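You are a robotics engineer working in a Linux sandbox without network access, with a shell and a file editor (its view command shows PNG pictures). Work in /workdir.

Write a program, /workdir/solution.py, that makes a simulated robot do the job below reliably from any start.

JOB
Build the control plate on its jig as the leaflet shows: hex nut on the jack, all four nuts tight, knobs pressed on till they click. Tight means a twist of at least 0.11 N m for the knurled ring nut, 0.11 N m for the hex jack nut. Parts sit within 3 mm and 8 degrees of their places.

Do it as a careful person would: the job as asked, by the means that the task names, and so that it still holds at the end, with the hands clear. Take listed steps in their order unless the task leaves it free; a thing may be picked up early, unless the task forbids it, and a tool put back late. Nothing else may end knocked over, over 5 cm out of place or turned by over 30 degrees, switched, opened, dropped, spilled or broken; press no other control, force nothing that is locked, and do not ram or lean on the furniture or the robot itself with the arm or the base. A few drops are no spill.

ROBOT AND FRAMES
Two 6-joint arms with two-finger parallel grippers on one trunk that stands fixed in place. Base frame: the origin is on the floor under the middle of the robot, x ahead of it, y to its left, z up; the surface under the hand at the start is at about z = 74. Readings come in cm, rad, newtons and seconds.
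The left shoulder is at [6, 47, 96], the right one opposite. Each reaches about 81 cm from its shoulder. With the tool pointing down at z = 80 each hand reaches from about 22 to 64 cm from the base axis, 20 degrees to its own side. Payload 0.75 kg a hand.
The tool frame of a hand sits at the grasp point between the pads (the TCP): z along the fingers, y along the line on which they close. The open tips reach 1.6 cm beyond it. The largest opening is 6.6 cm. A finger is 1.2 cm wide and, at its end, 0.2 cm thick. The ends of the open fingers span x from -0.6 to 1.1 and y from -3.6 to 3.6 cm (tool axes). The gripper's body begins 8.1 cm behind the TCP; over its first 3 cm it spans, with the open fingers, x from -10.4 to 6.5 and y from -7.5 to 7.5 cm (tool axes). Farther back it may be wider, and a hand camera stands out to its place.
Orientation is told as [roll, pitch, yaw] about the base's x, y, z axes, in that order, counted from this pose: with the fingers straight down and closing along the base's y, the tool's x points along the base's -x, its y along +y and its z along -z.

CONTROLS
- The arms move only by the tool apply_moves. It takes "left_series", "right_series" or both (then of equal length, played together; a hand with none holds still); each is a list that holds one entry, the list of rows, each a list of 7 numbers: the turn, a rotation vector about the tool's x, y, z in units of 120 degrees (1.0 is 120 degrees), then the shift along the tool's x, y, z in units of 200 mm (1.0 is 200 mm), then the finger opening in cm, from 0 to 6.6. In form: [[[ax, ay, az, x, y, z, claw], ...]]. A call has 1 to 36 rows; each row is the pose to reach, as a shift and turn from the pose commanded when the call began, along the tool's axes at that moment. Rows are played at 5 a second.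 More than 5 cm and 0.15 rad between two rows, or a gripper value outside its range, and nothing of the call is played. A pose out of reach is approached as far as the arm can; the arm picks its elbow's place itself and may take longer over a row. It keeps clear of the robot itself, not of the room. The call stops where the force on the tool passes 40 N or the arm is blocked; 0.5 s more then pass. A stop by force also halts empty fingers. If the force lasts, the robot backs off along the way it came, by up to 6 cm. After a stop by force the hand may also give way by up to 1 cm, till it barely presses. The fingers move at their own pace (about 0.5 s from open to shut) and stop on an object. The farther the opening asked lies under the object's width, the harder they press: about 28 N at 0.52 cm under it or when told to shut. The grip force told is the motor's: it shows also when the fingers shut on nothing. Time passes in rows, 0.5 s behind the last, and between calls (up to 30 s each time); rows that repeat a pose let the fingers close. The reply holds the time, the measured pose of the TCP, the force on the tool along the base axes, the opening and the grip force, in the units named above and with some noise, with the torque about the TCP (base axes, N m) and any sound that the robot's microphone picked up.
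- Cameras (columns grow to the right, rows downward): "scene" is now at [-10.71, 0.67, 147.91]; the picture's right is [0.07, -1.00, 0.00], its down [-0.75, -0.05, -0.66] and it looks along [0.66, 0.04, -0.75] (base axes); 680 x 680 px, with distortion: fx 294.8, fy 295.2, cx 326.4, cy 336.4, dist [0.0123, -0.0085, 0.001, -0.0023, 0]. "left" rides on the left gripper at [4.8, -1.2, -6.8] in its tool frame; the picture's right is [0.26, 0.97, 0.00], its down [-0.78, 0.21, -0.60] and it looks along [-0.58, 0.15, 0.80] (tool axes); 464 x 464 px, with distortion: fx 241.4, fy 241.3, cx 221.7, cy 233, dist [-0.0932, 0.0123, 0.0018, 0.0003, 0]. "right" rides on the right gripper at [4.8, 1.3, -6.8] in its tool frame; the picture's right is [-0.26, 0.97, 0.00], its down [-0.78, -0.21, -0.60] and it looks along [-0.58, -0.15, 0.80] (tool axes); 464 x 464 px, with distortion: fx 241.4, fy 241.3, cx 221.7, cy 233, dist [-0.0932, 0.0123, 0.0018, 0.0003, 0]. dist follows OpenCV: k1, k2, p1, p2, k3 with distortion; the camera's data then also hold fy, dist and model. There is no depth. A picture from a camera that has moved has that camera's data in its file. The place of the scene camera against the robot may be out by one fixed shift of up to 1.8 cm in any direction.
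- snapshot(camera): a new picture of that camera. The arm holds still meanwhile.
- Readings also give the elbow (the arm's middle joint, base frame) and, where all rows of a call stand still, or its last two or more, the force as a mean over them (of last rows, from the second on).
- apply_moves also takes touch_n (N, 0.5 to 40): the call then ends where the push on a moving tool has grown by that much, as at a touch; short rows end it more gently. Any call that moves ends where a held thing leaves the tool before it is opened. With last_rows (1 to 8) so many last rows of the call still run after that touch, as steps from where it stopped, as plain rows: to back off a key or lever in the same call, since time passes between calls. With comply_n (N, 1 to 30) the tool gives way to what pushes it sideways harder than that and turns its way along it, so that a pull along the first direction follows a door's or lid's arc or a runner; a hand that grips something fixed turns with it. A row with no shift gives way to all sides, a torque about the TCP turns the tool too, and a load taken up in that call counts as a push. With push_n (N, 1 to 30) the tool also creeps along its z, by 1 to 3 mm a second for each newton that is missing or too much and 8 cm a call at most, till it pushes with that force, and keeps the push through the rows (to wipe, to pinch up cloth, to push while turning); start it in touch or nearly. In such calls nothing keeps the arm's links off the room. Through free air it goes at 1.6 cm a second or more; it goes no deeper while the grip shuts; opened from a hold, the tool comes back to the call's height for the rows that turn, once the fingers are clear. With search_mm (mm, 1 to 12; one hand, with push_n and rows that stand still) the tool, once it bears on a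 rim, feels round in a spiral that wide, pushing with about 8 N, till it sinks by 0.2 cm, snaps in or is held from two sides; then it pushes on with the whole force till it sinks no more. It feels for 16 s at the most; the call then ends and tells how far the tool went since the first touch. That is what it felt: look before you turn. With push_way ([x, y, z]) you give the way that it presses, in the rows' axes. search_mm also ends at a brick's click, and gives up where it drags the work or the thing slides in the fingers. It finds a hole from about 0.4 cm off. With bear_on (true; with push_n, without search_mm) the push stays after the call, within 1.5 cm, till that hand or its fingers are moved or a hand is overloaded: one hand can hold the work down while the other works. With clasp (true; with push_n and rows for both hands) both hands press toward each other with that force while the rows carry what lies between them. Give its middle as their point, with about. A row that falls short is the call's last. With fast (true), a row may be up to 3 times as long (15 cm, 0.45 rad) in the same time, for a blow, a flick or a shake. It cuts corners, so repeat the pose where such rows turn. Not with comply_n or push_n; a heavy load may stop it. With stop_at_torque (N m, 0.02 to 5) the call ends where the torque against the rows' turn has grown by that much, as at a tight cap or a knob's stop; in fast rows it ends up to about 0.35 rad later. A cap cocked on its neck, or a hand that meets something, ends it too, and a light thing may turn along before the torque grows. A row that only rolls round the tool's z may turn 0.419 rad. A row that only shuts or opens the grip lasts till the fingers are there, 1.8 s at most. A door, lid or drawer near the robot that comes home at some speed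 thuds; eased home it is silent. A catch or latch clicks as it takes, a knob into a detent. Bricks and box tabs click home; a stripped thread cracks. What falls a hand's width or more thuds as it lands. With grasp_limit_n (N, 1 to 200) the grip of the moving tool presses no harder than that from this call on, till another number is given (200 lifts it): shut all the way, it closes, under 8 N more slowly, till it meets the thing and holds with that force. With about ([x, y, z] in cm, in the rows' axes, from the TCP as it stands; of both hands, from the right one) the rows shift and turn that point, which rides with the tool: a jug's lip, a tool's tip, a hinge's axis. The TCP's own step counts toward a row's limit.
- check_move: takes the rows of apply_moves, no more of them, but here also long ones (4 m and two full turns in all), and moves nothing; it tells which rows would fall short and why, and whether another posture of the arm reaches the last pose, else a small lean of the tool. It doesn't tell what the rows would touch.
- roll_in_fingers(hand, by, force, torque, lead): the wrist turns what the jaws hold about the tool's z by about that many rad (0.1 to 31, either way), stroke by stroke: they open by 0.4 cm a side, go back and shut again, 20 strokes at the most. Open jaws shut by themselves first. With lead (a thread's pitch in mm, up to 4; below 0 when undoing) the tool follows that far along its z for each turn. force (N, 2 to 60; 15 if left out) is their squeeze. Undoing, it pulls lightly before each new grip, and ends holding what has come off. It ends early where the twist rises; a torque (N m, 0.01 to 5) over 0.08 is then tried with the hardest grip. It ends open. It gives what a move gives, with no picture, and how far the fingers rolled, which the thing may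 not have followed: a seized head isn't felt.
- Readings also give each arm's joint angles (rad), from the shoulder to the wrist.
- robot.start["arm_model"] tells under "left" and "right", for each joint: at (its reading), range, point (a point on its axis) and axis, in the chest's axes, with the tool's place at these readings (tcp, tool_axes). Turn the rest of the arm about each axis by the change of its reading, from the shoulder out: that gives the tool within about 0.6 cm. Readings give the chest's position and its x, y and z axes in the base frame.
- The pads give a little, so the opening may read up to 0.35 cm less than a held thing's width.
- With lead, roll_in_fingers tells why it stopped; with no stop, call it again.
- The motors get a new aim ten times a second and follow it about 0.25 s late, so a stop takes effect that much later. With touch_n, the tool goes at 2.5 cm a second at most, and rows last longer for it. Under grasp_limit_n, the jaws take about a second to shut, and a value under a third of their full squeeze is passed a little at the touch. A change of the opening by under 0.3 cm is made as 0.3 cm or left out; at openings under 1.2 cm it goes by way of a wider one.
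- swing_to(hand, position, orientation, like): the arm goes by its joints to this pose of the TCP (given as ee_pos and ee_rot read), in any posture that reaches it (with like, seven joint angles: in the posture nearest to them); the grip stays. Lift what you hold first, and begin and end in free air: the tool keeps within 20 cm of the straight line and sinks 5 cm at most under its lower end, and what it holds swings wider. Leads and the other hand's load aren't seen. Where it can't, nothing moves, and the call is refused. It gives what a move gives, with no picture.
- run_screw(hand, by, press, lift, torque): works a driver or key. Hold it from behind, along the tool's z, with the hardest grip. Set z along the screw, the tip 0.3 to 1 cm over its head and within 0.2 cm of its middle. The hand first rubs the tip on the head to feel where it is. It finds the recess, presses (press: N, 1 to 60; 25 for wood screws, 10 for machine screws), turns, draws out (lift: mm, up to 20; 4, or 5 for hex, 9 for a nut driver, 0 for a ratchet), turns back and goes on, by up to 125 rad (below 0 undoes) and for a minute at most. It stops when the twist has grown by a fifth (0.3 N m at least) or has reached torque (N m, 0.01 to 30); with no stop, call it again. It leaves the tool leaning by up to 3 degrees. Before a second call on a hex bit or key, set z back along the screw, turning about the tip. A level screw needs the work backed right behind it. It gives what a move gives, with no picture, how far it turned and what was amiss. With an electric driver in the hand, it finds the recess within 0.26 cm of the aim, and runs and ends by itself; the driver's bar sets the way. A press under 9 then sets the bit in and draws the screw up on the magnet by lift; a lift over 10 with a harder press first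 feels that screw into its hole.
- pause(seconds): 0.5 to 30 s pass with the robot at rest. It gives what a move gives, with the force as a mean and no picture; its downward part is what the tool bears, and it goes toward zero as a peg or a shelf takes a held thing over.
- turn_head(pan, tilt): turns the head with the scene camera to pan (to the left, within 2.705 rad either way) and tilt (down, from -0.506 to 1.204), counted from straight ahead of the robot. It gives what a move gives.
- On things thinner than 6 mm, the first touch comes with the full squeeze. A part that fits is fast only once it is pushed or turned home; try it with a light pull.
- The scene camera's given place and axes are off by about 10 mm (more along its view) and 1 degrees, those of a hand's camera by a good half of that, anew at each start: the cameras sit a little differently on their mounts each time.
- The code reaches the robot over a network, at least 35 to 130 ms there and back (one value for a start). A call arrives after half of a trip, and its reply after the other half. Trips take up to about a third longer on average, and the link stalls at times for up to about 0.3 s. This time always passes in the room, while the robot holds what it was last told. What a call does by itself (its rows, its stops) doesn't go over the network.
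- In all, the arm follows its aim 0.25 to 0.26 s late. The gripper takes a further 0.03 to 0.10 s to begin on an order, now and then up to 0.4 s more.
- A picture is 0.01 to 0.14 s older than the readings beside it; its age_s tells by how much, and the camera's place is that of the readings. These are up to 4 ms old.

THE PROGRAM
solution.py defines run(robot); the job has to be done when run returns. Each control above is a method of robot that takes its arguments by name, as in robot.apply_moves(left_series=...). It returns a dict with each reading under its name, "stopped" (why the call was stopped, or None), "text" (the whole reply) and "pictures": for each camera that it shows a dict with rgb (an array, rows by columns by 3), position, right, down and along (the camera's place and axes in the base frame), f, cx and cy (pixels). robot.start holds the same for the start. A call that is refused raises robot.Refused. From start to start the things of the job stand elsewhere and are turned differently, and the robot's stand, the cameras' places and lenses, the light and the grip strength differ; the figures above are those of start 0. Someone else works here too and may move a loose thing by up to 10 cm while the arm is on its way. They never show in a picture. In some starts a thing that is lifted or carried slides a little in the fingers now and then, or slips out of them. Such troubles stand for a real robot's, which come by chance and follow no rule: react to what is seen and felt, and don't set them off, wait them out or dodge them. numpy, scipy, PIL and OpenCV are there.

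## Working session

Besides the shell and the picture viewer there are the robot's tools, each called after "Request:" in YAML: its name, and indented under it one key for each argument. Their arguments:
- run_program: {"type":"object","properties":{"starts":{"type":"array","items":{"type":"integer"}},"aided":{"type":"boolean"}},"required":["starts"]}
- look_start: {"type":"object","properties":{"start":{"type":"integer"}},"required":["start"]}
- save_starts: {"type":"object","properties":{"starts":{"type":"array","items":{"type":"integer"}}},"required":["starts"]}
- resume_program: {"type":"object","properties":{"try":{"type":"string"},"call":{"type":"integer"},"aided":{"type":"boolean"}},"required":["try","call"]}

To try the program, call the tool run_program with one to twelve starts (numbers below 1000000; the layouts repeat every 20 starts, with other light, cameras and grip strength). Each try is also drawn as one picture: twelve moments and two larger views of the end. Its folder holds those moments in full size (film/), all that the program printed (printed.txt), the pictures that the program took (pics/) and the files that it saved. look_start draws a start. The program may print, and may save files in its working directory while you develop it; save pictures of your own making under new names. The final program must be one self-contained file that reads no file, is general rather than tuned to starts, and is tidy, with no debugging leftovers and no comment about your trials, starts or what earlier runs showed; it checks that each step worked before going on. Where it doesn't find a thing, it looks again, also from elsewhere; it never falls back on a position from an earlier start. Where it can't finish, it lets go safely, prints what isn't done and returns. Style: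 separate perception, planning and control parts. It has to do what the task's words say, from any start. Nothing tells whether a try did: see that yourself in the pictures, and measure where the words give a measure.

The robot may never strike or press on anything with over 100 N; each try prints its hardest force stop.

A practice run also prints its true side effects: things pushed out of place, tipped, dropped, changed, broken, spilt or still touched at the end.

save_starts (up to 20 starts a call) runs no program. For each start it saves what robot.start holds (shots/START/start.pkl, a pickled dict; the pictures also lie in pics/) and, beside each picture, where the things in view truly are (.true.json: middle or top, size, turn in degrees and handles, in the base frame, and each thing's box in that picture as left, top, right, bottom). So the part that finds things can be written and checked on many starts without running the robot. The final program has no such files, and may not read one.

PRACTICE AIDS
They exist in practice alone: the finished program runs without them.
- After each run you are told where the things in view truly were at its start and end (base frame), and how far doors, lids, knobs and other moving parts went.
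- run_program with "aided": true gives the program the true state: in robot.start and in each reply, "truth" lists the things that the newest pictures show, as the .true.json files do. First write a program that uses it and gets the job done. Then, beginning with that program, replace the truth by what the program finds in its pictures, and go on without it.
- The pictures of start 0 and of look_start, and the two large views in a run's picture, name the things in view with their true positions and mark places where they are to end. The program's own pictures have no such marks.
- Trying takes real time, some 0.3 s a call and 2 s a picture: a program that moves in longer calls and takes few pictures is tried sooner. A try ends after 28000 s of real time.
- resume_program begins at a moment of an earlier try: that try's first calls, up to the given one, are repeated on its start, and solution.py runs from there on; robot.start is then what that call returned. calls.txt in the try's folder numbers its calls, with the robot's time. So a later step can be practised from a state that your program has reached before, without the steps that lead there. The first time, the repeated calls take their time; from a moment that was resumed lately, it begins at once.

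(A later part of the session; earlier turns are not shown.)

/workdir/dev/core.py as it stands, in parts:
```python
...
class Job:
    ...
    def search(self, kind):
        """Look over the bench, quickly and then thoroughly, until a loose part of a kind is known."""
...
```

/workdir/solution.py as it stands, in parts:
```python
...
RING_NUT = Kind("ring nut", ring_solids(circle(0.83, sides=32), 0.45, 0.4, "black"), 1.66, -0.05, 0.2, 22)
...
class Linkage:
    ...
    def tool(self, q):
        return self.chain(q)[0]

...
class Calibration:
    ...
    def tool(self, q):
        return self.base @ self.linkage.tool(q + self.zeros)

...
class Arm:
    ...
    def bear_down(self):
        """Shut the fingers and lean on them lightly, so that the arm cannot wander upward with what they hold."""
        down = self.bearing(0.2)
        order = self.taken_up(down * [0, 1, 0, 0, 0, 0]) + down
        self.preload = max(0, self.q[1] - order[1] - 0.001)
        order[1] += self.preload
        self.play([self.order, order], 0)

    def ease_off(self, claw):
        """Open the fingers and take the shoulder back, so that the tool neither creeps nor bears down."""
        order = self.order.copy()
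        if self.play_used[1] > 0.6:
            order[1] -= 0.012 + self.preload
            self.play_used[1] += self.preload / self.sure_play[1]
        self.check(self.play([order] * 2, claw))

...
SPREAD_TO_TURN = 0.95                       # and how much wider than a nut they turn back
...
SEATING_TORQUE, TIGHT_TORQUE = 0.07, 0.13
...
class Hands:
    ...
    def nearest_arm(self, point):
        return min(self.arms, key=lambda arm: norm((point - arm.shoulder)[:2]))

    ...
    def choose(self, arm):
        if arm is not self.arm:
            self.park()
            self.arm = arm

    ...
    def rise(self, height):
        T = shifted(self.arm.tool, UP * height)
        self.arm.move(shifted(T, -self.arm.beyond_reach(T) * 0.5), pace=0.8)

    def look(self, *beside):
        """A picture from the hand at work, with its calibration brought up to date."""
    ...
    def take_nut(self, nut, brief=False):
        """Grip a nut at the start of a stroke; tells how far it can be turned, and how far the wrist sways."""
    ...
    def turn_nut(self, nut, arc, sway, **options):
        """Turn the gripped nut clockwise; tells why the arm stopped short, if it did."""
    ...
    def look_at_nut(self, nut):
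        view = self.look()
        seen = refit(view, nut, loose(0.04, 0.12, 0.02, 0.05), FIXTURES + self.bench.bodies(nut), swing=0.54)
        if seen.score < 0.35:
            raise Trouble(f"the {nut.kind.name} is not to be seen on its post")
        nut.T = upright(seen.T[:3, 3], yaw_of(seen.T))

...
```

```bash
cd /workdir; cat src/5_arm.py; cat src/0_dev.py; cat dev/main.py dev/opts.py dev/stub.py
```

```text
# ============================================================ control: one arm

FLANGE = np.array([[0, 0, 1.0], [0, 1, 0], [-1, 0, 0]])
FINGERS_DOWN = np.diag([-1.0, 1, -1])
JOINT_AXES = (UP, Y_AXIS, Y_AXIS, X_AXIS, Y_AXIS, X_AXIS)
FULL_OPEN = 6.6
SOFTNESS = np.array([0, 1, 0.9, 2.5, 2.3, 0])
CREEP = 0.04                                # how far a hand that has come down sinks on in one call
LEAST_BEND = 0.39                           # a straighter elbow makes the arm wander up and down
# How far each joint stays off its order after it has moved up (row 0) or down (row 1), and by how much that varies.
LAG = np.array([[-2, 5, -1, -3, -3, -5], [2, 46, 12, 3, 4, 5]]) * 1e-3
LAG_RANGE = np.array([5, 9, 10, 5, 7, 5]) * 1e-3
LEARNING = (0.4, 0.5, 0.3, 0.3, 0.3, 0.3)
SURE_PLAY = (0.7, 0.9, 0.7, 0.7, 0.7, 0.7)


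class Linkage:
    """The arm's kinematics. Joints: waist, shoulder, elbow bend, forearm roll, wrist pitch, wrist roll."""

    def __init__(self, model, chest):
        points = np.array(model["point"], float)
        self.shoulder = points[1] + chest
        self.upper, self.fore = norm(points[3] - points[1]), norm(points[5] - points[3])
        self.hand = norm(model["tcp"] - points[5])
        rise = np.arcsin((points[3, 2] - points[1, 2]) / self.upper)
        if (points[3] - points[1])[:2] @ (points[5] - points[1])[:2] < 0:
            rise = np.pi - rise
        self.lowest = model["range"][1][1] - model["at"][1] - rise
        self.roll_limit = model["range"][6][1]

    def reach(self, bend):
        """How far the wrist is from the shoulder."""
        return np.sqrt(self.upper ** 2 + self.fore ** 2 + 2 * self.upper * self.fore * np.cos(bend))

    def chain(self, q):
        """Tool pose, and the axis and a point of each joint."""
        R, at, axes, points = np.eye(3), self.shoulder, [], []
        for axis, angle, length in zip(JOINT_AXES, q, (0, self.upper, self.fore, 0, 0, self.hand)):
            axes.append(R @ axis)
            points.append(at)
            R = R @ turn(axis * angle)
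            at = at + R[:, 0] * length
        return pose(at, R @ FLANGE), np.array(axes), np.array(points)

    def tool(self, q):
        return self.chain(q)[0]

    def joints(self, T):
        """Joint angles for a tool pose or a stack of them; beyond reach the elbow is straight."""
        wrist = T[..., :3, 3] - self.hand * T[..., :3, 2] - self.shoulder
        waist = np.arctan2(wrist[..., 1], wrist[..., 0])
        cosine = ((wrist * wrist).sum(-1) - self.upper ** 2 - self.fore ** 2) / (2 * self.upper * self.fore)
        bend = np.arccos(np.clip(cosine, -1, 1))
        shoulder = (-np.arctan2(wrist[..., 2], norm(wrist[..., :2], axis=-1))
                    - np.arctan2(self.fore * np.sin(bend), self.upper + self.fore * np.cos(bend)))
        forearm = Rotation.from_euler("ZY", np.c_[waist.ravel(), (shoulder + bend).ravel()]).as_matrix()
        M = forearm.reshape(waist.shape + (3, 3)).swapaxes(-1, -2) @ T[..., :3, :3] @ FLANGE.T
        return np.stack([waist, shoulder, bend, np.arctan2(M[..., 1, 0], -M[..., 2, 0]),
                         np.arccos(np.clip(M[..., 0, 0], -1, 1)), np.arctan2(M[..., 0, 1], M[..., 0, 2])], -1)

    def slack(self, q):
        """The smallest angle left to a limit or a singular posture."""
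        _, shoulder, bend, forearm, pitch, roll = np.moveaxis(q, -1, 0)
        return np.min([self.lowest - 0.04 - shoulder, (bend - 0.36) / 2, 2.7 - bend, 1.5 - abs(forearm),
                       pitch - 0.3, 2.1 - pitch, self.roll_limit - 0.12 - abs(roll)], axis=0)


class Calibration:
    """Kalman filter for where the arm truly is: its base, its joints' zeros and its camera's mount."""

    SIGHTING = np.diag(np.square([0.02] * 3 + [0.0008] * 3))

    def __init__(self, linkage, base, mount):
        self.linkage, self.base, self.mount = linkage, base, mount.copy()
        self.zeros = np.zeros(6)
        self.spread = np.diag(np.square([2.0, 2.0, 0.7, 0.006, 0.006, 0.05]
                                        + [0.02, 0.012, 0.012, 0.045, 0.04, 0.055] + [0.45] * 3 + [0.008] * 3))

    def tool(self, q):
        return self.base @ self.linkage.tool(q + self.zeros)

    def joints(self, T):
        return self.linkage.joints(inverse(self.base) @ T) - self.zeros

    def rates(self, q, pivot):
        """The twist of the camera about pivot for each unit of each unknown."""
        tool, axes, points = self.linkage.chain(q + self.zeros)
        axes, points, camera = axes @ self.base[:3, :3].T, carry(self.base, points), self.base @ tool @ self.mount
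        frame = (self.base @ tool)[:3, :3].T

        def spins(directions, through):
            return np.c_[np.cross(directions, pivot - through), directions]

        def slides(directions):
            return np.c_[directions, np.zeros((3, 3))]

        return np.vstack([slides(np.eye(3)), spins(np.eye(3), np.zeros(3)), spins(axes, points),
                          slides(frame), spins(frame, camera[:3, 3])]).T

    def doubt(self, q, pivot):
        J = self.rates(q, pivot)
        return J @ self.spread @ J.T + self.SIGHTING

    def absorb(self, J, error, noise):
        gain = self.spread @ J.T @ np.linalg.inv(J @ self.spread @ J.T + noise)
        step = gain @ error
        self.spread = self.spread - gain @ J @ self.spread
        self.spread = (self.spread + self.spread.T) / 2
        self.base = twist(step[:6], np.zeros(3)) @ self.base
        self.zeros = self.zeros + step[6:12]
        self.mount = twist(step[12:], self.mount[:3, 3]) @ self.mount

    def learn_camera(self, q, camera, information, pivot):
        """Take in a measured camera pose."""
        self.spread[:3, :3] += np.eye(3) * 0.012 ** 2
        noise = np.linalg.inv(information + 1e-3 * np.eye(6)) + self.SIGHTING
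        error = untwist(camera @ inverse(self.tool(q) @ self.mount), pivot)
        self.absorb(self.rates(q, pivot), error, noise)

    def learn_mount(self, mount, information):
        """Take in a measured pose of the camera in the tool frame."""
        noise = np.linalg.inv(information + 1e-3 * np.eye(6)) + self.SIGHTING / 2
        self.absorb(np.eye(18)[12:], untwist(mount @ inverse(self.mount), self.mount[:3, 3]), noise)


class Arm:
    """Moves one arm in the work frame, making up for the friction of its joints."""

    def __init__(self, robot, side):
        self.robot, self.side = robot, side
        self.linkage = Linkage(robot.start["arm_model"][side], np.array(robot.start["chest position"]))
        self.clicks = 0                 # how many have been heard
        self.take(robot.start)
        self.told_mount = inverse(self.linkage.tool(self.q)) @ View(robot.start["pictures"][side]).told
        self.cal = Calibration(self.linkage, np.eye(4), self.told_mount)
        self.order = self.q.copy()      # the joint angles last commanded
        self.in_step = False            # whether that order is known exactly
        self.claw = FULL_OPEN
        self.lag = LAG.copy()
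        self.preload = 0.0              # by how much the shoulder's order was raised to bear down
        self.play_used = np.full(6, 0.5)    # 1 where a joint is about to move up, 0 where down

    def take(self, reply):
        R = Rotation.from_euler("xyz", reply[self.side + "_ee_rot"]).as_matrix() @ FINGERS_DOWN
        self.q = self.linkage.joints(pose(reply[self.side + "_ee_pos"], R))
        self.opening = reply[self.side + "_width"]
        self.clicks += "snap" in reply["text"] or "click" in reply["text"]
        TEXT(self, reply)

    @property
    def tool(self):
        return self.cal.tool(self.q)

    def slack(self, T):
        return self.linkage.slack(self.cal.joints(T))

    @property
    def tip(self):
        return carry(self.tool, TIP)

    @property
    def shoulder(self):
        return carry(self.cal.base, self.linkage.shoulder)

    @property
    def sure_play(self):
        """How far each joint's order can surely be taken back before the joint follows."""
        return np.maximum(self.lag[1] - self.lag[0], 2e-3) * SURE_PLAY

    def wrist(self, T):
        return T[:3, 3] - self.linkage.hand * T[:3, 2]

    def beyond_reach(self, T, bend=LEAST_BEND):
        """The level way by which the wrist lies too far out for a tool pose, zero if it does not."""
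        out = self.wrist(T) - self.shoulder
        return unit(out * [1, 1, 0]) * max(0, norm(out[:2]) - np.sqrt(self.linkage.reach(bend) ** 2 - out[2] ** 2))

    def call(self, control, **arguments):
        try:
            return getattr(self.robot, control)(**arguments)
        except self.robot.Refused as refusal:
            raise Trouble(f"a move was refused: {refusal}") from None

    def snapshot(self):
        view = View(self.robot.snapshot(camera=self.side)["pictures"][self.side])
        view.q, view.opening = self.q, self.opening
        self.locate(view)
        return view

    def locate(self, view):
        """Set a view's camera and fingers from the calibration."""
        view.tool = self.cal.tool(view.q)
        view.T = view.tool @ self.cal.mount
        view.screens = fingers_at(view.tool, view.opening)

    def play(self, orders, claw=None, **options):
        """Command a list of joint angles, one for each row."""
        self.claw = self.claw if claw is None else float(np.clip(claw, 0, FULL_OPEN))
        poses, last = [], self.order
        for order in orders:
            step = untwist(inverse(self.linkage.tool(last)) @ self.linkage.tool(order), np.zeros(3))
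            swing = max(norm(step[3:]), abs(order - last).max())
            parts = int(max(norm(step[:3]) / 4.2, swing / (0.4 if options.get("fast") else 0.135))) + 1
            poses += [last + (order - last) * (k + 1) / parts for k in range(parts)]
            last = order
        while poses:
            back, rows = inverse(self.linkage.tool(self.order)), []
            for order in poses[:36]:
                step = untwist(back @ self.linkage.tool(order), np.zeros(3))
                if rows and norm(step[3:]) > 2.6:
                    break
                rows.append([*map(float, step[3:] / deg(120)), *map(float, step[:3] / 20), self.claw])
            reply = self.call("apply_moves", **{self.side + "_series": [rows]}, **options)
            for order in poses[:len(rows)]:
                self.play_used = np.clip(self.play_used + (order - self.order) / self.sure_play, 0, 1)
                self.order = order
            poses = poses[len(rows):]
            self.take(reply)
            if reply["stopped"]:
                self.lose_step()
                return reply["stopped"]
        return None

    def lose_step(self):
        """Guess the order, after the robot has changed it by itself."""
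        self.order, self.play_used, self.in_step = self.q - self.lag.mean(0), np.full(6, 0.5), False

    def swing(self, q):
        """Go to joint angles by an absolute order, so that the commanded pose is known exactly."""
        T = self.linkage.tool(q)
        angles = Rotation.from_matrix(T[:3, :3] @ FINGERS_DOWN).as_euler("xyz")
        reply = self.call("swing_to", hand=self.side, position=T[:3, 3].tolist(), orientation=angles.tolist())
        self.take(reply)
        self.lose_step()
        if not reply["stopped"]:
            self.order, self.in_step = q.copy(), True
        self.check(reply["stopped"])

    def path(self, goals, pace, fast=False, q=None):
        """Joint angles along straight lines of the tool through the goals."""
        route, q = [], self.q if q is None else q
        for goal in goals:
            start, end = self.cal.tool(q), self.cal.joints(goal)
            if self.linkage.slack(end) < -0.05:
                raise Trouble("out of reach")
            count = int(max(norm(goal[:3, 3] - start[:3, 3]) / pace, norm(goal[:3, 2] - start[:3, 2]) / 0.08,
                            abs(end[5] - q[5]) / (0.35 if fast else 0.125))) + 1
            for share in np.arange(1, count + 1) / count:
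                axis = unit(start[:3, 2] + share * (goal[:3, 2] - start[:3, 2]))
                side = unit(np.cross(axis, X_AXIS))
                joints = self.cal.joints(pose(start[:3, 3] + share * (goal[:3, 3] - start[:3, 3]),
                                              np.c_[np.cross(side, axis), side, axis]))
                joints[5] = q[5] + share * (end[5] - q[5])
                route.append(joints)
            q = end
        return route

    def orders(self, route):
        """The orders for a route, each joint ahead by its lag, and the way that each joint moves last."""
        at, order, heading, orders = self.q, self.order, np.zeros(6), []
        for q in route:
            moves = abs(q - at) > 6e-4
            heading = np.where(moves, np.sign(q - at), heading)
            order = np.where(moves, q - np.where(heading > 0, *self.lag), order)
            at = np.where(moves, q, at)
            orders.append(order)
        return orders, heading

    def follow(self, route, claw=None, free=True, **options):
        """Run through joint angles; in free air, learn the joints' lags."""
        start, (orders, heading) = self.q, self.orders(route)
        stopped = self.play(orders + orders[-1:], claw, **options)
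        if free and self.in_step:
            for j in np.flatnonzero(heading):
                row, gone = int(heading[j] < 0), (self.q[j] - start[j]) * heading[j]
                lag = self.q[j] - self.order[j]
                if abs(gone) > 2e-3 or (self.lag[row, j] - lag) * heading[j] > 0:
                    self.lag[row, j] += np.clip(LEARNING[j] * (lag - self.lag[row, j]), -0.005, 0.005)
            self.lag = np.clip(self.lag, LAG - LAG_RANGE, LAG + LAG_RANGE)
        return stopped

    def move(self, *goals, claw=None, pace=2.5, **options):
        """Go through tool poses in free air."""
        self.check(self.follow(self.path(goals, pace, options.get("fast")), claw, **options))

    def steps(self, shift, point=TIP):
        """Joint steps for a small shift of a point of the tool, by the shoulder and the light wrist joints."""
        tool, axes, points = self.linkage.chain(self.q + self.cal.zeros)
        rates = np.cross(axes, carry(tool, point) - points) @ self.cal.base[:3, :3].T
        ease = np.array([0.1, 1, 0.1, 1, 1, 0])
        return ease * (np.linalg.pinv(rates.T * ease) @ shift)

    def taken_up(self, step):
        """The order at which the joints are just about to follow a step."""
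        band = self.sure_play
        ahead = np.minimum(band * (1 - self.play_used), np.maximum(self.q - self.order - self.lag[0] + 1.5e-3, 0))
        return self.order + np.where(step > 4e-4, ahead, 0) - np.where(step < -4e-4, band * self.play_used, 0)

    def nudge(self, shift, point=TIP):
        """Shift the tool a little from where it is."""
        step, count = self.steps(shift, point), int(norm(shift) / 0.2) + 1
        if shift[2] < 0.1:
            step[1] = max(step[1], 0)
        order = self.taken_up(step)
        self.check(self.play([order + step * min(1, (k + 1) / count) for k in range(count + 1)]))

    def glide(self, goal, point=TIP, sideways=0.08, over=0.07, under=0.14):
        """Come down until a point of the tool is where the goal puts it; tells what is left."""
        for left in range(8, -1, -1):
            miss = carry(goal, point) - carry(self.tool, point)
            drop = -miss[2]
            aligned = norm(miss[:2]) < sideways * (1 + 0.2 * max(0, 5 - left))
            too_low = drop < -under and left > 2
            if left == 0 or aligned and drop < over and not too_low:
                note('glide', 8 - left, miss)
                return miss
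            if too_low:
                self.move(shifted(self.tool, UP * (1.2 - drop)), shifted(goal, UP * 0.5), pace=0.5)
            else:
                share = 1.0 if drop < 0.3 and (aligned or left < 4) else 0.6
                self.nudge(np.r_[miss[:2], -max(drop * share - CREEP, 0)], point)

    def sink(self, goal, point=TIP, firmness=0.45, pace=0.25):
        """Come down to a goal until the tool bears lightly on something; tells how high over the goal it is."""
        def miss():
            return carry(goal, point) - carry(self.tool, point)

        owed = 0.0
        for _ in range(14):
            left = -miss()[2]
            if left < 0.08 or owed > firmness:
                break
            step = min(left, pace + 0.15 * (owed < 0.05 and left > 0.6))
            self.nudge(np.r_[miss()[:2], -step], point)
            owed = max(0, owed + step - left - miss()[2])
        note('sink', _, owed, miss(), self.force)
        return -miss()[2]

    def relax(self, claw=None):
        """Stop pressing on whatever the tool touches."""
        self.check(self.play([self.q - self.lag.mean(0)] * 2, claw))
        self.play_used[:] = 0.5

    def bear_down(self):
        """Shut the fingers and lean on them lightly, so that the arm cannot wander upward with what they hold."""
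        down = self.bearing(0.2)
        order = self.taken_up(down * [0, 1, 0, 0, 0, 0]) + down
        self.preload = max(0, self.q[1] - order[1] - 0.001)
        order[1] += self.preload
        self.play([self.order, order], 0)

    def ease_off(self, claw):
        """Open the fingers and take the shoulder back, so that the tool neither creeps nor bears down."""
        order = self.order.copy()
        if self.play_used[1] > 0.6:
            order[1] -= 0.012 + self.preload
            self.play_used[1] += self.preload / self.sure_play[1]
        self.check(self.play([order] * 2, claw))

    def bearing(self, depth):
        """The joint steps that press straight down, as hard as a spring sunk by depth."""
        tool, axes, points = self.linkage.chain(self.q + self.cal.zeros)
        levers = -np.cross(axes, carry(tool, TIP) - points)[:, 2]
        step = levers * SOFTNESS
        return step * depth / (step @ levers)

    def wiggle(self, radius, depth, spin=0.0, turns=3):
        """Bear down while the wrist leads the tool round a widening spiral."""
        down = self.bearing(depth)
        order, share = self.taken_up(down * [0, 1, 0, 0, 0, 0]) + down, np.arange(1, 11 * turns + 1) / (11 * turns)
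        size, phase = (0.08 + radius * share) / 21.5, 2 * np.pi * turns * share
        orders = np.tile(order, (len(share), 1))
        orders[:, 3:] += np.c_[size * np.sin(phase), size * np.cos(phase), spin * np.sin(phase * 5 / 3)]
        self.check(self.play([*orders, order, order]))

    def wipe(self, shift):
        """Feel down to what lies under the tool, and bear on it lightly through a level shift."""
        step = self.steps(shift)
        orders = [self.order + step * share for share in np.clip(np.arange(-8, 21) / 16, 0, 1.15)]
        self.play(orders, push_n=5, push_way=(-self.tool[2, :3]).tolist())
        self.lose_step()
        self.order[1], self.play_used[1] = self.order[1] + 0.035, 1     # the push stays in the order

    def circling(self, pivot, arc, pace, sway):
        """A route that turns the tool round an upright axis while shoulder and elbow rest.

        The wrist sways sideways by up to sway, to keep the fingers level where the tool has to lean."""
        start, route = self.tool, []
        out = unit((pivot - self.shoulder) * [1, 1, 0])
        side, behind = np.cross(UP, out), pivot - self.wrist(start)
        for angle in np.linspace(0, arc, int(abs(arc) / pace) + 2)[1:]:
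            T, q = twist(np.r_[0, 0, 0, UP * angle], pivot) @ start, self.q.copy()
            if sway:
                offset = np.clip((behind @ out) * (T[:3, 1] @ out) / max(T[:3, 1] @ side, 0.01), -sway, sway)
                q[0] += (offset + behind @ side) / ((pivot - behind - self.shoulder) @ out)
            wrist = self.wrist(self.cal.tool(q))
            R = turn(np.cross(unit(pivot - self.wrist(T)), unit(pivot - wrist))) @ T[:3, :3]
            route.append(self.cal.joints(pose(wrist + self.linkage.hand * R[:, 2], R)))
        return route

    @staticmethod
    def check(stopped):
        if stopped:
            raise Trouble("the arm was stopped")

    def grip(self, opening):
        """Move the fingers alone."""
        self.play([self.order], opening)
def note(*a):
    import numpy as np
    def f(x):
        if isinstance(x,np.ndarray): return np.array2string(x,precision=3,suppress_small=True,max_line_width=250)
        if isinstance(x,(float,np.floating)): return f'{x:.3f}'
        return str(x)
    line=' '.join([f'[{CALLS[0]}]']+[f(x) for x in a])
    if LOG[0] is None: print(line)
    else: LOG[0].write(line+'\n'); LOG[0].flush()
CALLS=[0]; LOG=[None]
LAGS=[]
SHOWN=[None]
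def SHOW(*a):
    if SHOWN[0]: SHOWN[0](*a)
CHECKS=[None]
def CHECK(*a):
    if CHECKS[0]: CHECKS[0](*a)
def TEXT(arm, reply):
    side=arm.side; arm.force=np.array(reply[side+'_force']); arm.moment=np.array(reply[side+'_moment']); arm.reply=reply
    if reply.get("stopped") or "heard" in reply["text"]: note('TEXT', side, reply["stopped"], [l for l in reply["text"].split("\n") if not l.startswith(("left_", "right_", "chest", "head pan", "time"))])
from harness import *
import traceback,json,sys
cv2.setNumThreads(1)
def shown(view,parts,tag,crop=True):
    items=[(p.kind.shape,p.T,(0,255,0)) for p in parts]
    if crop and parts[0].kind is not PLATE: im=overlay(view,items,3,parts[0].middle,70 if parts[0].kind in RINGS else 90); im=cv2.resize(im,(420,420),interpolation=cv2.INTER_AREA)
    else: im=overlay(view,items,1)
    cv2.putText(im,f'{core.CALLS[0]} {tag}',(4,30),0,.55,(0,255,255),2); cv2.imwrite(f'o{core.CALLS[0]:04d}_{tag}.jpg',im,[1,88])
    B=JOB[0].bench
    d=dict(T=view.T,tool=view.tool,opening=view.opening,parts=[(p.kind.name,p.T) for p in parts],bodies=[(p.kind.name,p.T) for p in B.built.values()],loose=[(p.kind.name,p.T) for p in B.loose],focal=view.focal,centre=view.centre,lens=view.lens,png=cv2.imencode('.png',view.rgb)[1])
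    pickle.dump(d,open(f'v{core.CALLS[0]:04d}_{tag}.pkl','wb'))
KINDS={k.name:k for k in RINGS+TALL_PARTS+(PLATE,)}
ALL=[s for st in STAGES for s in st]
def kind_of(n): return KINDS[n]
def step_of(i): return ALL[i]
core.Kind.__reduce__=lambda s:(kind_of,(s.name,))
core.Step.__reduce__=lambda s:(step_of,(ALL.index(s),))
JOB=[None]; TR=[None]; STOP=[None]; T0=time.time()
class Enough(Exception): pass
def check(job,task,step):
    for a in job.hands.arms: a.reply={k:v for k,v in a.reply.items() if k!='pictures'}
    pickle.dump((core.CALLS[0],job),open(f'ck{core.CALLS[0]:04d}.pkl','wb')); note('TASK',task,step.kind.name,step.y,'t',TIME[0],'cpu',round(time.process_time()),'real',round(time.time()-T0))
    if STOP[0] and STOP[0](task,step): raise Enough()
TIME=[0]
_take=Arm.take
def take(s,reply):
    _take(s,reply); TIME[0]=reply.get('time_s')
    if TR[0] and hasattr(s,'order'):
        names=[];f=sys._getframe(1)
        while f and len(names)<4: names.append(f.f_code.co_name); f=f.f_back
        pickle.dump(dict(n=core.CALLS[0],side=s.side,who=names,q=s.q,order=s.order.copy(),tip=s.tip,force=s.force,moment=s.moment,opening=s.opening,used=s.play_used.copy(),lag=s.lag.copy(),t=TIME[0],stopped=reply.get('stopped')),TR[0]); TR[0].flush()
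Arm.take=take
def start(robot,path=None):
    robot=begin(robot); core.SHOWN[0]=shown; core.CHECKS[0]=check; TR[0]=open('trace.pkl','wb')
    if path:
        job=load(path); job.robot=job.hands.robot=robot
        if not hasattr(job,'troubles'): job.troubles=collections.Counter()
        for a in job.hands.arms: a.robot=robot
    else: job=Job(robot)
    JOB[0]=job
    return job
def run(robot):
    path=None; s=os.getcwd().split('start')[-1]
    if robot.start['time_s']>0: path=json.load(open('/workdir/dev/resume.json'))[s]
    job=start(robot,path)
    import opts
    STOP[0]=lambda task,step: opts.stop(int(s),task,step,job)
    try:
        if not path: job.set_up()
        opts.before(int(s),job)
        job.build(); job.audit(); job.withdraw(); note('DONE'); print('DONE',core.CALLS[0],'calls',list(job.shortcomings())); opts.after(int(s),job)
    except Enough: note('ENOUGH'); opts.after(int(s),job)
    except Exception as e:
        note('FAILED',traceback.format_exc()); print('FAILED',repr(e))
from harness import *
import main
def stop(s,task,step,job): return time.time()-main.T0>110*60
def before(s,job): pass
def after(s,job): pass
import sys; sys.path.insert(0,'/workdir/dev')
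from main import run
```

```bash
cd /workdir; for s in 238 241 239; do echo == $s; awk '/TASK fasten/{print} /stroke \[0.13\]|stroke \[\]/{print} /stroke \[True, 0.07\].* True \[/{print}' runs/054_start$s/log.txt | cut -c1-200; done; ls runs/054_start238 | grep -v -E '^(v|o|ck)[0-9]' ; ls dev
```

```text
== 238
[458] TASK fasten ring nut -2.100 t 659.300 cpu 60 real 676
[558] stroke [True, 0.07] 0.000 5.200 1.375 True [ 0.18 -0.16 -0.14] [ 0.073 -2.277  3.689] [-5.1 -5.5 -0.3] 1.550 -0.000
[566] stroke [0.13] 0 0.700 0.147 True [ 0.14 -0.14 -0.14] [ 0.147 -2.042  3.578] [-3.4 -4.2 -0.8] 1.570 -0.000
[568] stroke [] 0 0.250 0.227 False [ 0.04 -0.11  0.14] [ 0.252 -2.092  3.57 ] [-7.4 -7.9  7.5] 1.570 -0.025
[575] stroke [0.13] 0 0.700 0.074 True [ 0.18 -0.14 -0.19] [ 0.218 -2.056  3.629] [-4.3 -4.4 -0.5] 1.550 -0.000
[577] stroke [] 0 0.250 0.218 False [ 0.04 -0.08  0.22] [ 0.195 -2.086  3.58 ] [-9.3 -9.4  9.2] 1.550 -0.033
[607] TASK fasten hex nut -6.300 t 866.200 cpu 64 real 1047
[682] stroke [True, 0.07] 0.000 5.239 3.361 True [-0.08  0.08 -0.36] [-0.242 -6.318  3.609] [0.8 0.3 1.4] 1.430 -0.001
[689] stroke [0.13] 0 0.700 0.060 True [ 0.07 -0.22 -0.03] [ 0.179 -6.315  3.571] [-2.6 -2.6  0.5] 1.430 -0.001
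[691] stroke [] 0 0.120 0.084 False [-0.24  0.06  0.39] [ 0.185 -6.327  3.541] [-3.5 -4.4  9.7] 1.450 -0.037
[698] stroke [0.13] 0 0.700 0.054 True [ 0.12 -0.17 -0.03] [ 0.2   -6.297  3.635] [-2.8 -1.6  0. ] 1.430 -0.001
[700] stroke [] 0 0.120 0.079 False [-0.04  0.06  0.39] [ 0.198 -6.332  3.615] [-4.3 -4.8  9.5] 1.450 -0.042
[734] TASK fasten ring nut 2.100 t 1042.200 cpu 68 real 1440
[836] stroke [True, 0.07] 0.000 5.200 0.759 True [ 0.18 -0.14 -0.05] [0.206 1.965 3.511] [-7.2 -6.6 -0.9] 1.550 -0.000
[845] stroke [0.13] 0 0.700 0.606 True [ 0.17 -0.14 -0.14] [0.132 2.028 3.611] [-8.3 -7.9 -0.4] 1.550 -0.000
[847] stroke [] 0 0.250 0.221 False [ 0.14 -0.11  0.22] [0.114 1.999 3.586] [ -8.9 -13.    7.6] 1.550 -0.029
[853] stroke [0.13] 0 0.700 0.248 True [ 0.12 -0.18 -0.14] [0.079 2.073 3.506] [-6.7 -7.2 -0.9] 1.550 -0.000
[855] stroke [] 0 0.250 0.221 False [-0.01 -0.21  0.24] [0.174 2.051 3.493] [-5.3 -4.5 10.1] 1.570 -0.028
[889] TASK fasten ring nut 6.300 t 1260.000 cpu 71 real 2030
[985] stroke [True, 0.07] 0.000 5.200 1.806 True [ 0.19  0.15 -0.15] [-0.572  6.294  3.54 ] [ 6.2 -5.5  1.4] 1.550 -0.001
[991] stroke [0.13] 0 0.700 0.225 True [ 0.21  0.08 -0.2 ] [-0.047  6.091  3.604] [ 10.4 -12.4   5.4] 1.550 -0.001
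[993] stroke [] 0 0.250 0.219 False [0.17 0.26 0.24] [-0.041  6.027  3.574] [-0.1 -0.8 11.8] 1.550 -0.033
[1005] stroke [0.13] 0 0.700 0.515 True [ 0.24  0.13 -0.12] [-0.069  5.916  3.585] [  9.9 -11.7   5.7] 1.570 -0.001
[1007] stroke [] 0 0.250 0.226 False [0.1  0.18 0.11] [-0.19   5.871  3.536] [-7.5  7.6 10.2] 1.570 -0.026
[1037] TASK fasten knob 6.300 t 1475.100 cpu 75 real 2631
[1084] TASK fasten knob 2.100 t 1530.600 cpu 77 real 2733
[1162] TASK fasten knob -2.100 t 1635.100 cpu 81 real 2862
== 241
[432] TASK fasten ring nut -2.100 t 585.000 cpu 42 real 618
[523] stroke [True, 0.07] 0.000 5.200 1.134 True [-0.26  0.17 -0.12] [ 0.087 -2.202  3.571] [8.  7.4 4.9] 1.550 -0.001
[528] stroke [0.13] 0 0.700 0.229 True [-0.17  0.22 -0.11] [ 0.135 -2.119  3.521] [5.5 4.9 1.8] 1.550 -0.001
[530] stroke [] 0 0.250 0.226 False [ 0.07 -0.13  0.15] [ 0.171 -2.16   3.472] [-9.1 -9.7  8.5] 1.590 -0.027
[538] stroke [0.13] 0 0.700 0.250 True [-0.2   0.22 -0.13] [ 0.248 -2.123  3.478] [4.4 4.3 1.6] 1.550 -0.001
[540] stroke [] 0 0.250 0.221 False [-0.22  0.14  0.22] [ 0.263 -2.198  3.469] [ 4.8  3.9 11.2] 1.550 -0.033
[571] TASK fasten hex nut -6.300 t 772.000 cpu 46 real 1171
[648] stroke [True, 0.07] 0.000 5.239 3.302 True [-0.07  0.01 -0.23] [-0.174 -6.346  3.515] [-3.3 -1.7 -0.3] 1.440 0.001
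[657] stroke [0.13] 0 0.700 0.060 True [ 0.1  -0.23 -0.1 ] [ 0.103 -6.304  3.638] [-5.  -3.5  0.4] 1.410 0.001
[659] stroke [] 0 0.120 0.084 False [-0.11  0.07  0.4 ] [ 0.093 -6.324  3.618] [-1.3 -0.8  8.2] 1.440 -0.038
[666] stroke [0.13] 0 0.700 0.046 True [-0.16  0.19 -0.03] [ 0.286 -6.304  3.596] [5.6 4.5 2. ] 1.410 0.001
[668] stroke [] 0 0.120 0.086 False [-0.06  0.12  0.36] [ 0.308 -6.353  3.588] [-0.5 -1.5  9.3] 1.440 -0.036
[697] TASK fasten ring nut 2.100 t 940.500 cpu 50 real 1550
[804] stroke [True, 0.07] 0.000 5.200 0.832 True [-0.03 -0.04 -0.23] [0.132 2.078 3.503] [3.8 6.  5.8] 1.550 0.000
[820] stroke [0.13] 0 0.700 0.674 False [-0.1   0.06  0.12] [0.312 1.989 3.53 ] [-0.9 -0.9  8.5] 1.550 -0.027
[830] stroke [0.13] 0 0.700 0.189 True [-0.17  0.22 -0.16] [0.26  2.123 3.528] [7.6 8.4 3.1] 1.550 0.000
[832] stroke [] 0 0.250 0.212 False [-0.21  0.01  0.23] [0.335 2.036 3.535] [-4.9 -6.   9.5] 1.590 -0.041
[842] stroke [0.13] 0 0.700 0.249 True [-0.13  0.12 -0.15] [0.331 2.106 3.505] [7.1 7.3 3.4] 1.550 0.000
[844] stroke [] 0 0.250 0.218 False [-0.28  0.05  0.24] [0.441 2.004 3.542] [ 0.1 -2.1  9.6] 1.590 -0.035
[878] TASK fasten ring nut 6.300 t 1185.300 cpu 53 real 2199
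[971] stroke [True, 0.07] 0.000 5.200 1.300 True [-0.07 -0.07 -0.16] [-0.072  6.269  3.646] [-3.   3.6  1.3] 1.550 0.002
[976] stroke [0.13] 0 0.700 0.049 True [ 0.07  0.14 -0.11] [-0.032  6.268  3.613] [ 5.  -4.8  2.8] 1.550 0.002
[978] stroke [] 0 0.250 0.225 False [-0.23  0.01  0.11] [-0.014  6.232  3.557] [-11.2  11.7   6.1] 1.550 -0.025
[997] stroke [0.13] 0 0.700 0.313 True [-0.06  0.05 -0.08] [-0.064  5.954  3.534] [ 1.4 -1.5  0.8] 1.550 0.002
[999] stroke [] 0 0.250 0.235 False [0.13 0.25 0.2 ] [-0.135  5.954  3.451] [  9.8 -11.5  10.7] 1.550 -0.015
[1030] TASK fasten knob 6.300 t 1395.000 cpu 57 real 2734
[1074] TASK fasten knob 2.100 t 1443.300 cpu 59 real 2828
[1126] TASK fasten knob -2.100 t 1509.200 cpu 61 real 2941
== 239
[387] TASK fasten ring nut 2.100 t 535.500 cpu 41 real 598
[485] stroke [True, 0.07] 0.000 5.200 1.394 True [-0.2   0.19 -0.14] [0.091 2.002 3.605] [8.  8.2 5.2] 1.560 -0.001
[490] stroke [0.13] 0 0.700 0.090 True [ 0.13 -0.13 -0.19] [0.108 2.09  3.513] [-6.2 -6.4  0.2] 1.580 -0.001
[492] stroke [] 0 0.250 0.224 False [-0.14  0.06  0.09] [0.191 2.101 3.461] [-4.  -4.5  8.6] 1.560 -0.028
[501] stroke [0.13] 0 0.700 0.418 True [ 0.14 -0.12 -0.15] [0.233 2.026 3.461] [-7.9 -7.1  0.8] 1.560 -0.001
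[503] stroke [] 0 0.250 0.225 False [ 0.04 -0.05  0.19] [0.355 1.988 3.439] [ -9.8 -11.7   9.8] 1.560 -0.028
[536] TASK fasten ring nut -2.100 t 742.400 cpu 45 real 1060
[626] stroke [True, 0.07] 0.000 5.200 1.424 True [ 0.18 -0.18 -0.09] [ 0.028 -2.191  3.496] [-5.4 -5.2 -1.2] 1.540 -0.000
[633] stroke [0.13] 0 0.700 0.148 True [ 0.13 -0.12 -0.09] [ 0.176 -2.106  3.489] [-4.1 -3.8 -1.2] 1.540 -0.000
[635] stroke [] 0 0.250 0.228 False [ 0.1  -0.2   0.16] [ 0.233 -2.164  3.408] [-8.9 -9.9  8.7] 1.580 -0.024
[642] stroke [0.13] 0 0.700 0.178 True [ 0.15 -0.14 -0.1 ] [ 0.147 -2.137  3.567] [-5.9 -5.2 -1.1] 1.560 -0.000
[644] stroke [] 0 0.250 0.234 False [0.05 0.02 0.14] [ 0.125 -2.175  3.488] [-6.5 -7.2  7.2] 1.560 -0.018
[674] TASK fasten hex nut -6.300 t 929.800 cpu 49 real 1481
[744] stroke [True, 0.07] 0.000 5.240 3.241 True [ 0.04 -0.12 -0.2 ] [-0.385 -6.342  3.442] [-2.5 -1.7  0.2] 1.430 -0.001
[753] stroke [0.13] 0 0.700 0.056 True [ 0.11 -0.1   0.01] [ 0.21  -6.269  3.485] [-2.4 -2.3 -1.1] 1.410 -0.001
[755] stroke [] 0 0.120 0.099 False [ 0.15 -0.23  0.42] [ 0.283 -6.308  3.466] [-7.3 -5.6  7.4] 1.430 -0.026
[762] stroke [0.13] 0 0.700 0.030 True [ 0.08 -0.08  0.04] [ 0.201 -6.286  3.651] [-2.4 -1.9 -0.2] 1.430 -0.001
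[764] stroke [] 0 0.120 0.100 False [0.01 0.13 0.33] [ 0.285 -6.334  3.631] [-3.  -4.8  8.2] 1.450 -0.025
[799] TASK fasten ring nut 6.300 t 1101.700 cpu 52 real 1898
[902] stroke [True, 0.07] 0.000 5.200 0.914 True [-0.07 -0.04 -0.05] [-0.125  6.086  3.521] [ 2.  -0.2  2.5] 1.560 0.000
[916] stroke [0.13] 0 0.700 0.074 True [ 0.06  0.13 -0.17] [0.074 6.015 3.643] [ 8.1 -9.3  3.6] 1.560 0.000
[918] stroke [] 0 0.250 0.230 False [0.07 0.21 0.09] [0.001 5.996 3.6  ] [-0.5 -0.9  8.4] 1.560 -0.023
[934] stroke [0.13] 0 0.700 0.461 True [ 0.17  0.12 -0.14] [-0.068  5.947  3.599] [ 5.9 -7.5  2.8] 1.560 0.000
[936] stroke [] 0 0.250 0.222 False [-0.22 -0.07  0.23] [-0.127  5.958  3.545] [-4.5  4.2  6.8] 1.560 -0.031
[969] TASK fasten knob 6.300 t 1340.900 cpu 56 real 2524
[1021] TASK fasten knob 2.100 t 1403.800 cpu 58 real 2631
[1096] TASK fasten knob -2.100 t 1497.900 cpu 63 real 2753
calls.txt
film
film.png
log.txt
pics
printed.txt
solution.py
trace.pkl
G.json
__pycache__
assemble.py
ba.py
ba0.py
base.py
build.sh
cal.pkl
core.py
data.py
ds.py
e1.py
e10.py
e11.py
e12.py
e13.py
e14.py
e15.py
e16.py
e17.py
e18.py
e19.py
e2.py
e20.py
e3.py
e4.py
e5.py
e6.py
e7.py
e8.py
e9.py
ed.py
ends.py
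exp.py
geo.py
harness.py
head.txt
items.pkl
jit.py
last.sh
lg.sh
lint.py
main.py
mont.py
opts.py
opts_drop.py
plot.py
poses.pkl
raw.py
resume.json
stub.py
t1.py
t10.py
t11.py
t12.py
t13.py
t14.py
t2.py
t20.py
t21.py
t22.py
t23.py
t24.py
t25.py
t26.py
t27.py
t28.py
t29.py
t3.py
t30.py
t31.py
t32.py
t33.py
t4.py
t40.py
t41.py
t45.py
t46.py
t47.py
t48.py
t49.py
t5.py
t50.py
t51.py
t52.py
t6.py
t7.py
t8.py
t9.py
tones.pkl
tr.py
vis.py
vw.py
x.py
```

```bash
cd /workdir; cat dev/harness.py dev/resume.json dev/ed.py dev/build.sh; grep -il crack runs/*/log.txt runs/*/printed.txt | head; sed -n 885,892p runs/054_start238/calls.txt | cut -c1-150; ls runs/054_start238/ck*
```

```text
import pickle, os, time, glob
import numpy as np
import core
from core import *
class Counted:
    """counts calls, keeps truth"""
    def __init__(s,robot): s.r=robot; s.start=robot.start; s.Refused=robot.Refused; s.truth=robot.start.get('truth'); s.last=None
    def __getattr__(s,n):
        if n.startswith('__') or n=='r': raise AttributeError(n)
        f=getattr(s.r,n)
        def g(**k):
            core.CALLS[0]+=1
            r=f(**k)
            if 'truth' in r: s.truth=r['truth']
            s.last=r
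            return r
        return g
    def __reduce__(s): return (int,())
def begin(robot):
    core.LOG[0]=open('log.txt','w')
    return Counted(robot)
def save(name,state):
    pickle.dump((core.CALLS[0],state),open(f'ck_{name}.pkl','wb')); note('CHECKPOINT',name); print('ck',name,core.CALLS[0])
def load(path):
    n,state=pickle.load(open(path,'rb')); core.CALLS[0]=n
    for a in getattr(getattr(state,'hands',None),'arms',[]):
        a.linkage.__dict__.pop('reach',None); a.__dict__.setdefault('preload',0.0); a.lag=np.clip(a.lag,LAG-LAG_RANGE,LAG+LAG_RANGE)
    if hasattr(state,'fastened'): state.__dict__.setdefault('hidden',set())
    return state
def truth_parts(truth,origin):
    out=[]
    if isinstance(truth,dict): truth=truth['things']
    for t in truth:
        c=np.array(t['centre'])-origin; yaw=deg(t['yaw']+90)
        k={'control pot':POT,'jack socket':JACK,'bare control plate':PLATE,'brass washer':WASHER,'knurled ring nut':RING_NUT,'hex jack nut':HEX_NUT,'cream dome knob':KNOB}.get(t['name'])
        if k is None: continue
        c[2]-=k.height/2
        if k is POT: c[:2]+=0.65*np.array([np.cos(yaw),np.sin(yaw)])
        if k in (POT,JACK,KNOB) and c[2]<0.3: c[2]=0
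        out.append((k,upright(c,yaw)))
    return out
def overlay(view,items,scale=2,centre=None,half=None):
    im=cv2.resize(view.rgb[...,::-1],None,fx=scale,fy=scale,interpolation=cv2.INTER_CUBIC)
    for shape,T,col in items:
        idx=view.visible(shape,T)
        if len(idx)==0: continue
        for p in view.pixels(carry(T,shape.points[idx])):
            cv2.circle(im,tuple(np.round(((p+.5)*scale-.5)*16).astype(int)),12,col,-1,cv2.LINE_AA,4)
    if centre is not None:
        c=(view.pixels(np.array(centre,float))*scale).astype(int); h=int(half*scale)
        im=cv2.copyMakeBorder(im,h,h,h,h,0); c=np.clip(c,0,464*scale); im=im[c[1]:c[1]+2*h,c[0]:c[0]+2*h]
    return im
{"184": "/workdir/runs/045_start184/ck0993.pkl", "188": "/workdir/runs/045_start188/ck0685.pkl", "183": "/workdir/runs/045_start183/ck0199.pkl"}def sub(f,a,b,n=1):
    s=open(f).read(); assert s.count(a)>=1,(f,a); open(f,'w').write(s.replace(a,b,n))
def between(f,a,b,new):
    s=open(f).read(); i=s.index(a); j=s.index(b,i) if b else len(s); open(f,'w').write(s[:i]+new+s[j:])
g,m,v,f,a,see,p,j=['/workdir/src/'+n for n in('1_geometry.py','2_models.py','3_view.py','4_find.py','5_arm.py','6_see.py','7_plan.py','8_job.py')]
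#!/bin/bash
cd /workdir; cat src/[0-9]*.py > dev/core.py
885 1256.4 s apply_moves
886 1257.4 s apply_moves
887 1258.4 s apply_moves
888 1260.0 s apply_moves
889 1260.1 s snapshot
890 1264.9 s apply_moves
891 1265.7 s swing_to
892 1269.8 s apply_moves
runs/054_start238/ck0060.pkl
runs/054_start238/ck0088.pkl
runs/054_start238/ck0116.pkl
runs/054_start238/ck0148.pkl
runs/054_start238/ck0190.pkl
runs/054_start238/ck0215.pkl
runs/054_start238/ck0242.pkl
runs/054_start238/ck0272.pkl
runs/054_start238/ck0292.pkl
runs/054_start238/ck0322.pkl
runs/054_start238/ck0349.pkl
runs/054_start238/ck0375.pkl
runs/054_start238/ck0402.pkl
runs/054_start238/ck0428.pkl
runs/054_start238/ck0458.pkl
runs/054_start238/ck0580.pkl
runs/054_start238/ck0607.pkl
runs/054_start238/ck0703.pkl
runs/054_start238/ck0734.pkl
runs/054_start238/ck0858.pkl
runs/054_start238/ck0889.pkl
runs/054_start238/ck1010.pkl
runs/054_start238/ck1037.pkl
runs/054_start238/ck1053.pkl
runs/054_start238/ck1084.pkl
runs/054_start238/ck1103.pkl
runs/054_start238/ck1128.pkl
runs/054_start238/ck1162.pkl
```

```bash
cd /workdir; python3 - <<'E'
import glob,re,numpy as np
rows=[]
for f in sorted(glob.glob('runs/05[24]_start*/log.txt')):
    cur=None
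    for l in open(f):
        m=re.search(r'TASK (\w+) (ring nut|hex nut|\w+) (-?[\d.]+)',l)
        if m:
            if cur and cur[2]: rows.append(cur)
            cur=[f.split('/')[1],m.group(3),[]] if m.group(1)=='fasten' and m.group(2)=='ring nut' else None
        elif cur:
            m=re.search(r'stroke \[0.13\] 0 0.700 (-?[\d.]+) (\w+)',l)
            if m: cur[2].append(m.group(1)+m.group(2)[0])
            m=re.search(r'stroke \[\] .* (-?[\d.]+)$',l)
            if m: cur[2].append('('+m.group(1)+')')
for r in rows: print(r[0],r[1],' '.join(r[2]))
E
```

```text
052_start212 2.100 0.308T (-0.011) 0.365T (-0.019)
052_start212 -2.100 0.160T (-0.026) 0.338T (-0.027)
052_start212 6.300 0.102T (-0.029) 0.194T (-0.018)
052_start213 2.100 0.672F 0.152T (-0.033) 0.267T (-0.034)
052_start213 -2.100 0.130T (-0.034) 0.205T (-0.020)
052_start213 6.300 0.177T (-0.022) 0.122T (-0.028)
052_start214 2.100 0.109T (-0.033) 0.120T (-0.036)
052_start214 -2.100 0.338T (-0.033) 0.393T (-0.032)
052_start214 6.300 0.275T (-0.030) 0.406T (-0.034)
052_start215 2.100 0.193T (-0.015) 0.425T (-0.008)
052_start215 -2.100 0.185T (-0.029) 0.242T (-0.020)
052_start215 6.300 0.320T (-0.019) 0.292T (-0.017)
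052_start216 2.100 0.535T (-0.024) 0.034T (-0.008)
052_start216 -2.100 0.268T (-0.028) 0.483T (-0.029)
052_start216 6.300 0.145T (-0.025) 0.213T (-0.015)
052_start217 2.100 0.092T (-0.032) 0.110T (-0.037)
052_start217 6.300 0.371T (-0.029) 0.675F 0.069T (-0.021)
052_start217 -2.100 0.271T (-0.015) 0.130T (-0.034)
052_start218 -2.100 0.210T (-0.025) 0.278T (-0.023)
052_start218 2.100 0.156T (-0.025) 0.121T (-0.027)
052_start218 6.300 0.108T (-0.036) 0.142T (-0.017)
052_start219 2.100 0.692F 0.206T (-0.032) 0.321T (-0.030)
052_start219 -2.100 0.109T (-0.037) 0.307T (-0.028)
052_start219 6.300 0.129T (-0.032) 0.116T (-0.042)
052_start222 -2.100 0.217T (-0.034) 0.202T (-0.031)
052_start222 2.100 0.302T (-0.026) 0.371T (-0.020)
052_start222 6.300 0.644T (-0.024) 0.111T (-0.023)
052_start224 2.100 0.535T (-0.015) 0.130T (-0.022)
052_start224 -2.100 0.199T (-0.023) 0.155T (-0.021)
052_start224 6.300 0.302T (-0.026) 0.389T (-0.011)
052_start226 2.100 0.231T (-0.030)
052_start226 2.100 0.215T (-0.025) 0.396T (-0.021)
052_start226 -2.100 0.287T (-0.042) 0.030T (-0.031)
052_start226 6.300 0.348T (-0.025) 0.037T (-0.026)
052_start229 2.100 0.136T (-0.041) 0.250T (-0.021)
052_start229 -2.100 0.242T (-0.021) 0.135T (-0.040)
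052_start229 6.300 0.179T (-0.037) 0.283T (-0.028)
054_start230 2.100 0.666F 0.110T (-0.029) 0.490T (-0.031)
054_start230 -2.100 0.217T (-0.022) 0.336T (-0.018)
054_start230 6.300 0.687F 0.452T (-0.011) 0.072T (-0.020)
054_start231 2.100 0.142T (-0.046) 0.265T (-0.035)
054_start231 -2.100 0.671F 0.265T (-0.025) 0.382T (-0.022)
054_start231 6.300 0.186T (-0.031) 0.355T (-0.028)
054_start232 2.100 0.687F 0.427T (-0.026) 0.071T (-0.013)
054_start232 -2.100 0.422T (-0.043) 0.056T (-0.026)
054_start232 6.300 0.074T (-0.027) 0.210T (-0.022)
054_start233 2.100 0.219T (-0.026) 0.119T (-0.040)
054_start233 -2.100 0.253T (-0.030) 0.381T (-0.020)
054_start233 6.300 0.160T (-0.035) 0.285T (-0.026)
054_start234 2.100 0.061T (-0.028) 0.177T (-0.030)
054_start234 -2.100 0.175T (-0.028) 0.361T (-0.041)
054_start234 6.300 0.294T (-0.033) 0.067T (-0.032)
054_start235 2.100 0.681F 0.431T (-0.023) 0.676F 0.091T (-0.027)
054_start235 -2.100 0.167T (-0.011) 0.124T (-0.014)
054_start235 6.300 0.221T (-0.015) 0.193T (-0.028)
054_start236 2.100 0.190T (-0.024) 0.280T (-0.038)
054_start236 -2.100 0.426T (-0.030) 0.082T (-0.037)
054_start236 6.300 0.205T (-0.030) 0.497T (-0.025)
054_start237 2.100 0.088T (-0.028) 0.178T (-0.035)
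054_start237 6.300 0.294T (-0.036) 0.070T (-0.027)
054_start237 -2.100 0.400T (-0.034) 0.085T (-0.034)
054_start238 -2.100 0.147T (-0.025) 0.074T (-0.033)
054_start238 2.100 0.606T (-0.029) 0.248T (-0.028)
054_start238 6.300 0.225T (-0.033) 0.515T (-0.026)
054_start239 2.100 0.090T (-0.028) 0.418T (-0.028)
054_start239 -2.100 0.148T (-0.024) 0.178T (-0.018)
054_start239 6.300 0.074T (-0.023) 0.461T (-0.031)
054_start240 2.100 0.191T (-0.038) 0.407T (-0.030)
054_start240 -2.100 0.146T (-0.036) 0.286T (-0.031)
054_start240 6.300 0.111T (-0.027) 0.056T (-0.028)
054_start241 -2.100 0.229T (-0.027) 0.250T (-0.033)
054_start241 2.100 0.674F 0.189T (-0.041) 0.249T (-0.035)
054_start241 6.300 0.049T (-0.025) 0.313T (-0.015)
```

```bash
cd /workdir; ls runs/054_start241/ck09* runs/054_start241/ck10* runs/054_start239/ck09*; cp dev/opts.py dev/opts_full.py
cat > dev/opts.py <<'E'
from harness import *
import main
def stop(s,task,step,job): return True
def yaws(job):
    t=job.robot.truth
    if isinstance(t,dict): t=t['things']
    return [(np.round(x['centre'],2).tolist(),x['yaw']) for x in t or [] if 'ring nut' in x['name']]
def before(s,job):
    h=job.hands
    for step,nut in list(job.bench.built.items())[::-1]:
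        if step.kind is RING_NUT and step.y>6:
            h.choose(h.nearest_arm(nut.middle)); h.look(); print('start',yaws(job))
            for k in range(6):
                h.take_nut(nut,brief=True); t0=nut.turned
                r=h.turn_nut(nut,0.7,0,stop_at_torque=TIGHT_TORQUE); t1=nut.turned
                if 'torque' in r:
                    h.arm.bear_down(); h.turn_nut(nut,0.25,0)
                m=h.arm.moment@h.arm.tool[:3,2]; lag=(h.arm.q-h.arm.order)[5]
                h.arm.ease_off(nut.kind.grip_width+SPREAD_TO_TURN); h.look_at_nut(nut)
                print(k,bool(r),round(t1-t0,3),round(nut.turned-t1,3),h.arm.moment,round(lag,3),yaws(job))
            h.rise(2.6)
def after(s,job): pass
E
bash dev/build.sh; cp dev/stub.py solution.py
```

```text
runs/054_start239/ck0939.pkl
runs/054_start239/ck0969.pkl
runs/054_start239/ck0987.pkl
runs/054_start241/ck1002.pkl
runs/054_start241/ck1030.pkl
runs/054_start241/ck1048.pkl
runs/054_start241/ck1074.pkl
runs/054_start241/ck1095.pklls: cannot access 'runs/054_start241/ck09*': No such file or directory
```

```bash
cd /workdir; echo '{"238": "/workdir/runs/054_start238/ck1010.pkl", "241": "/workdir/runs/054_start241/ck1002.pkl"}' > dev/resume.json
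```

```text
(no output)
```

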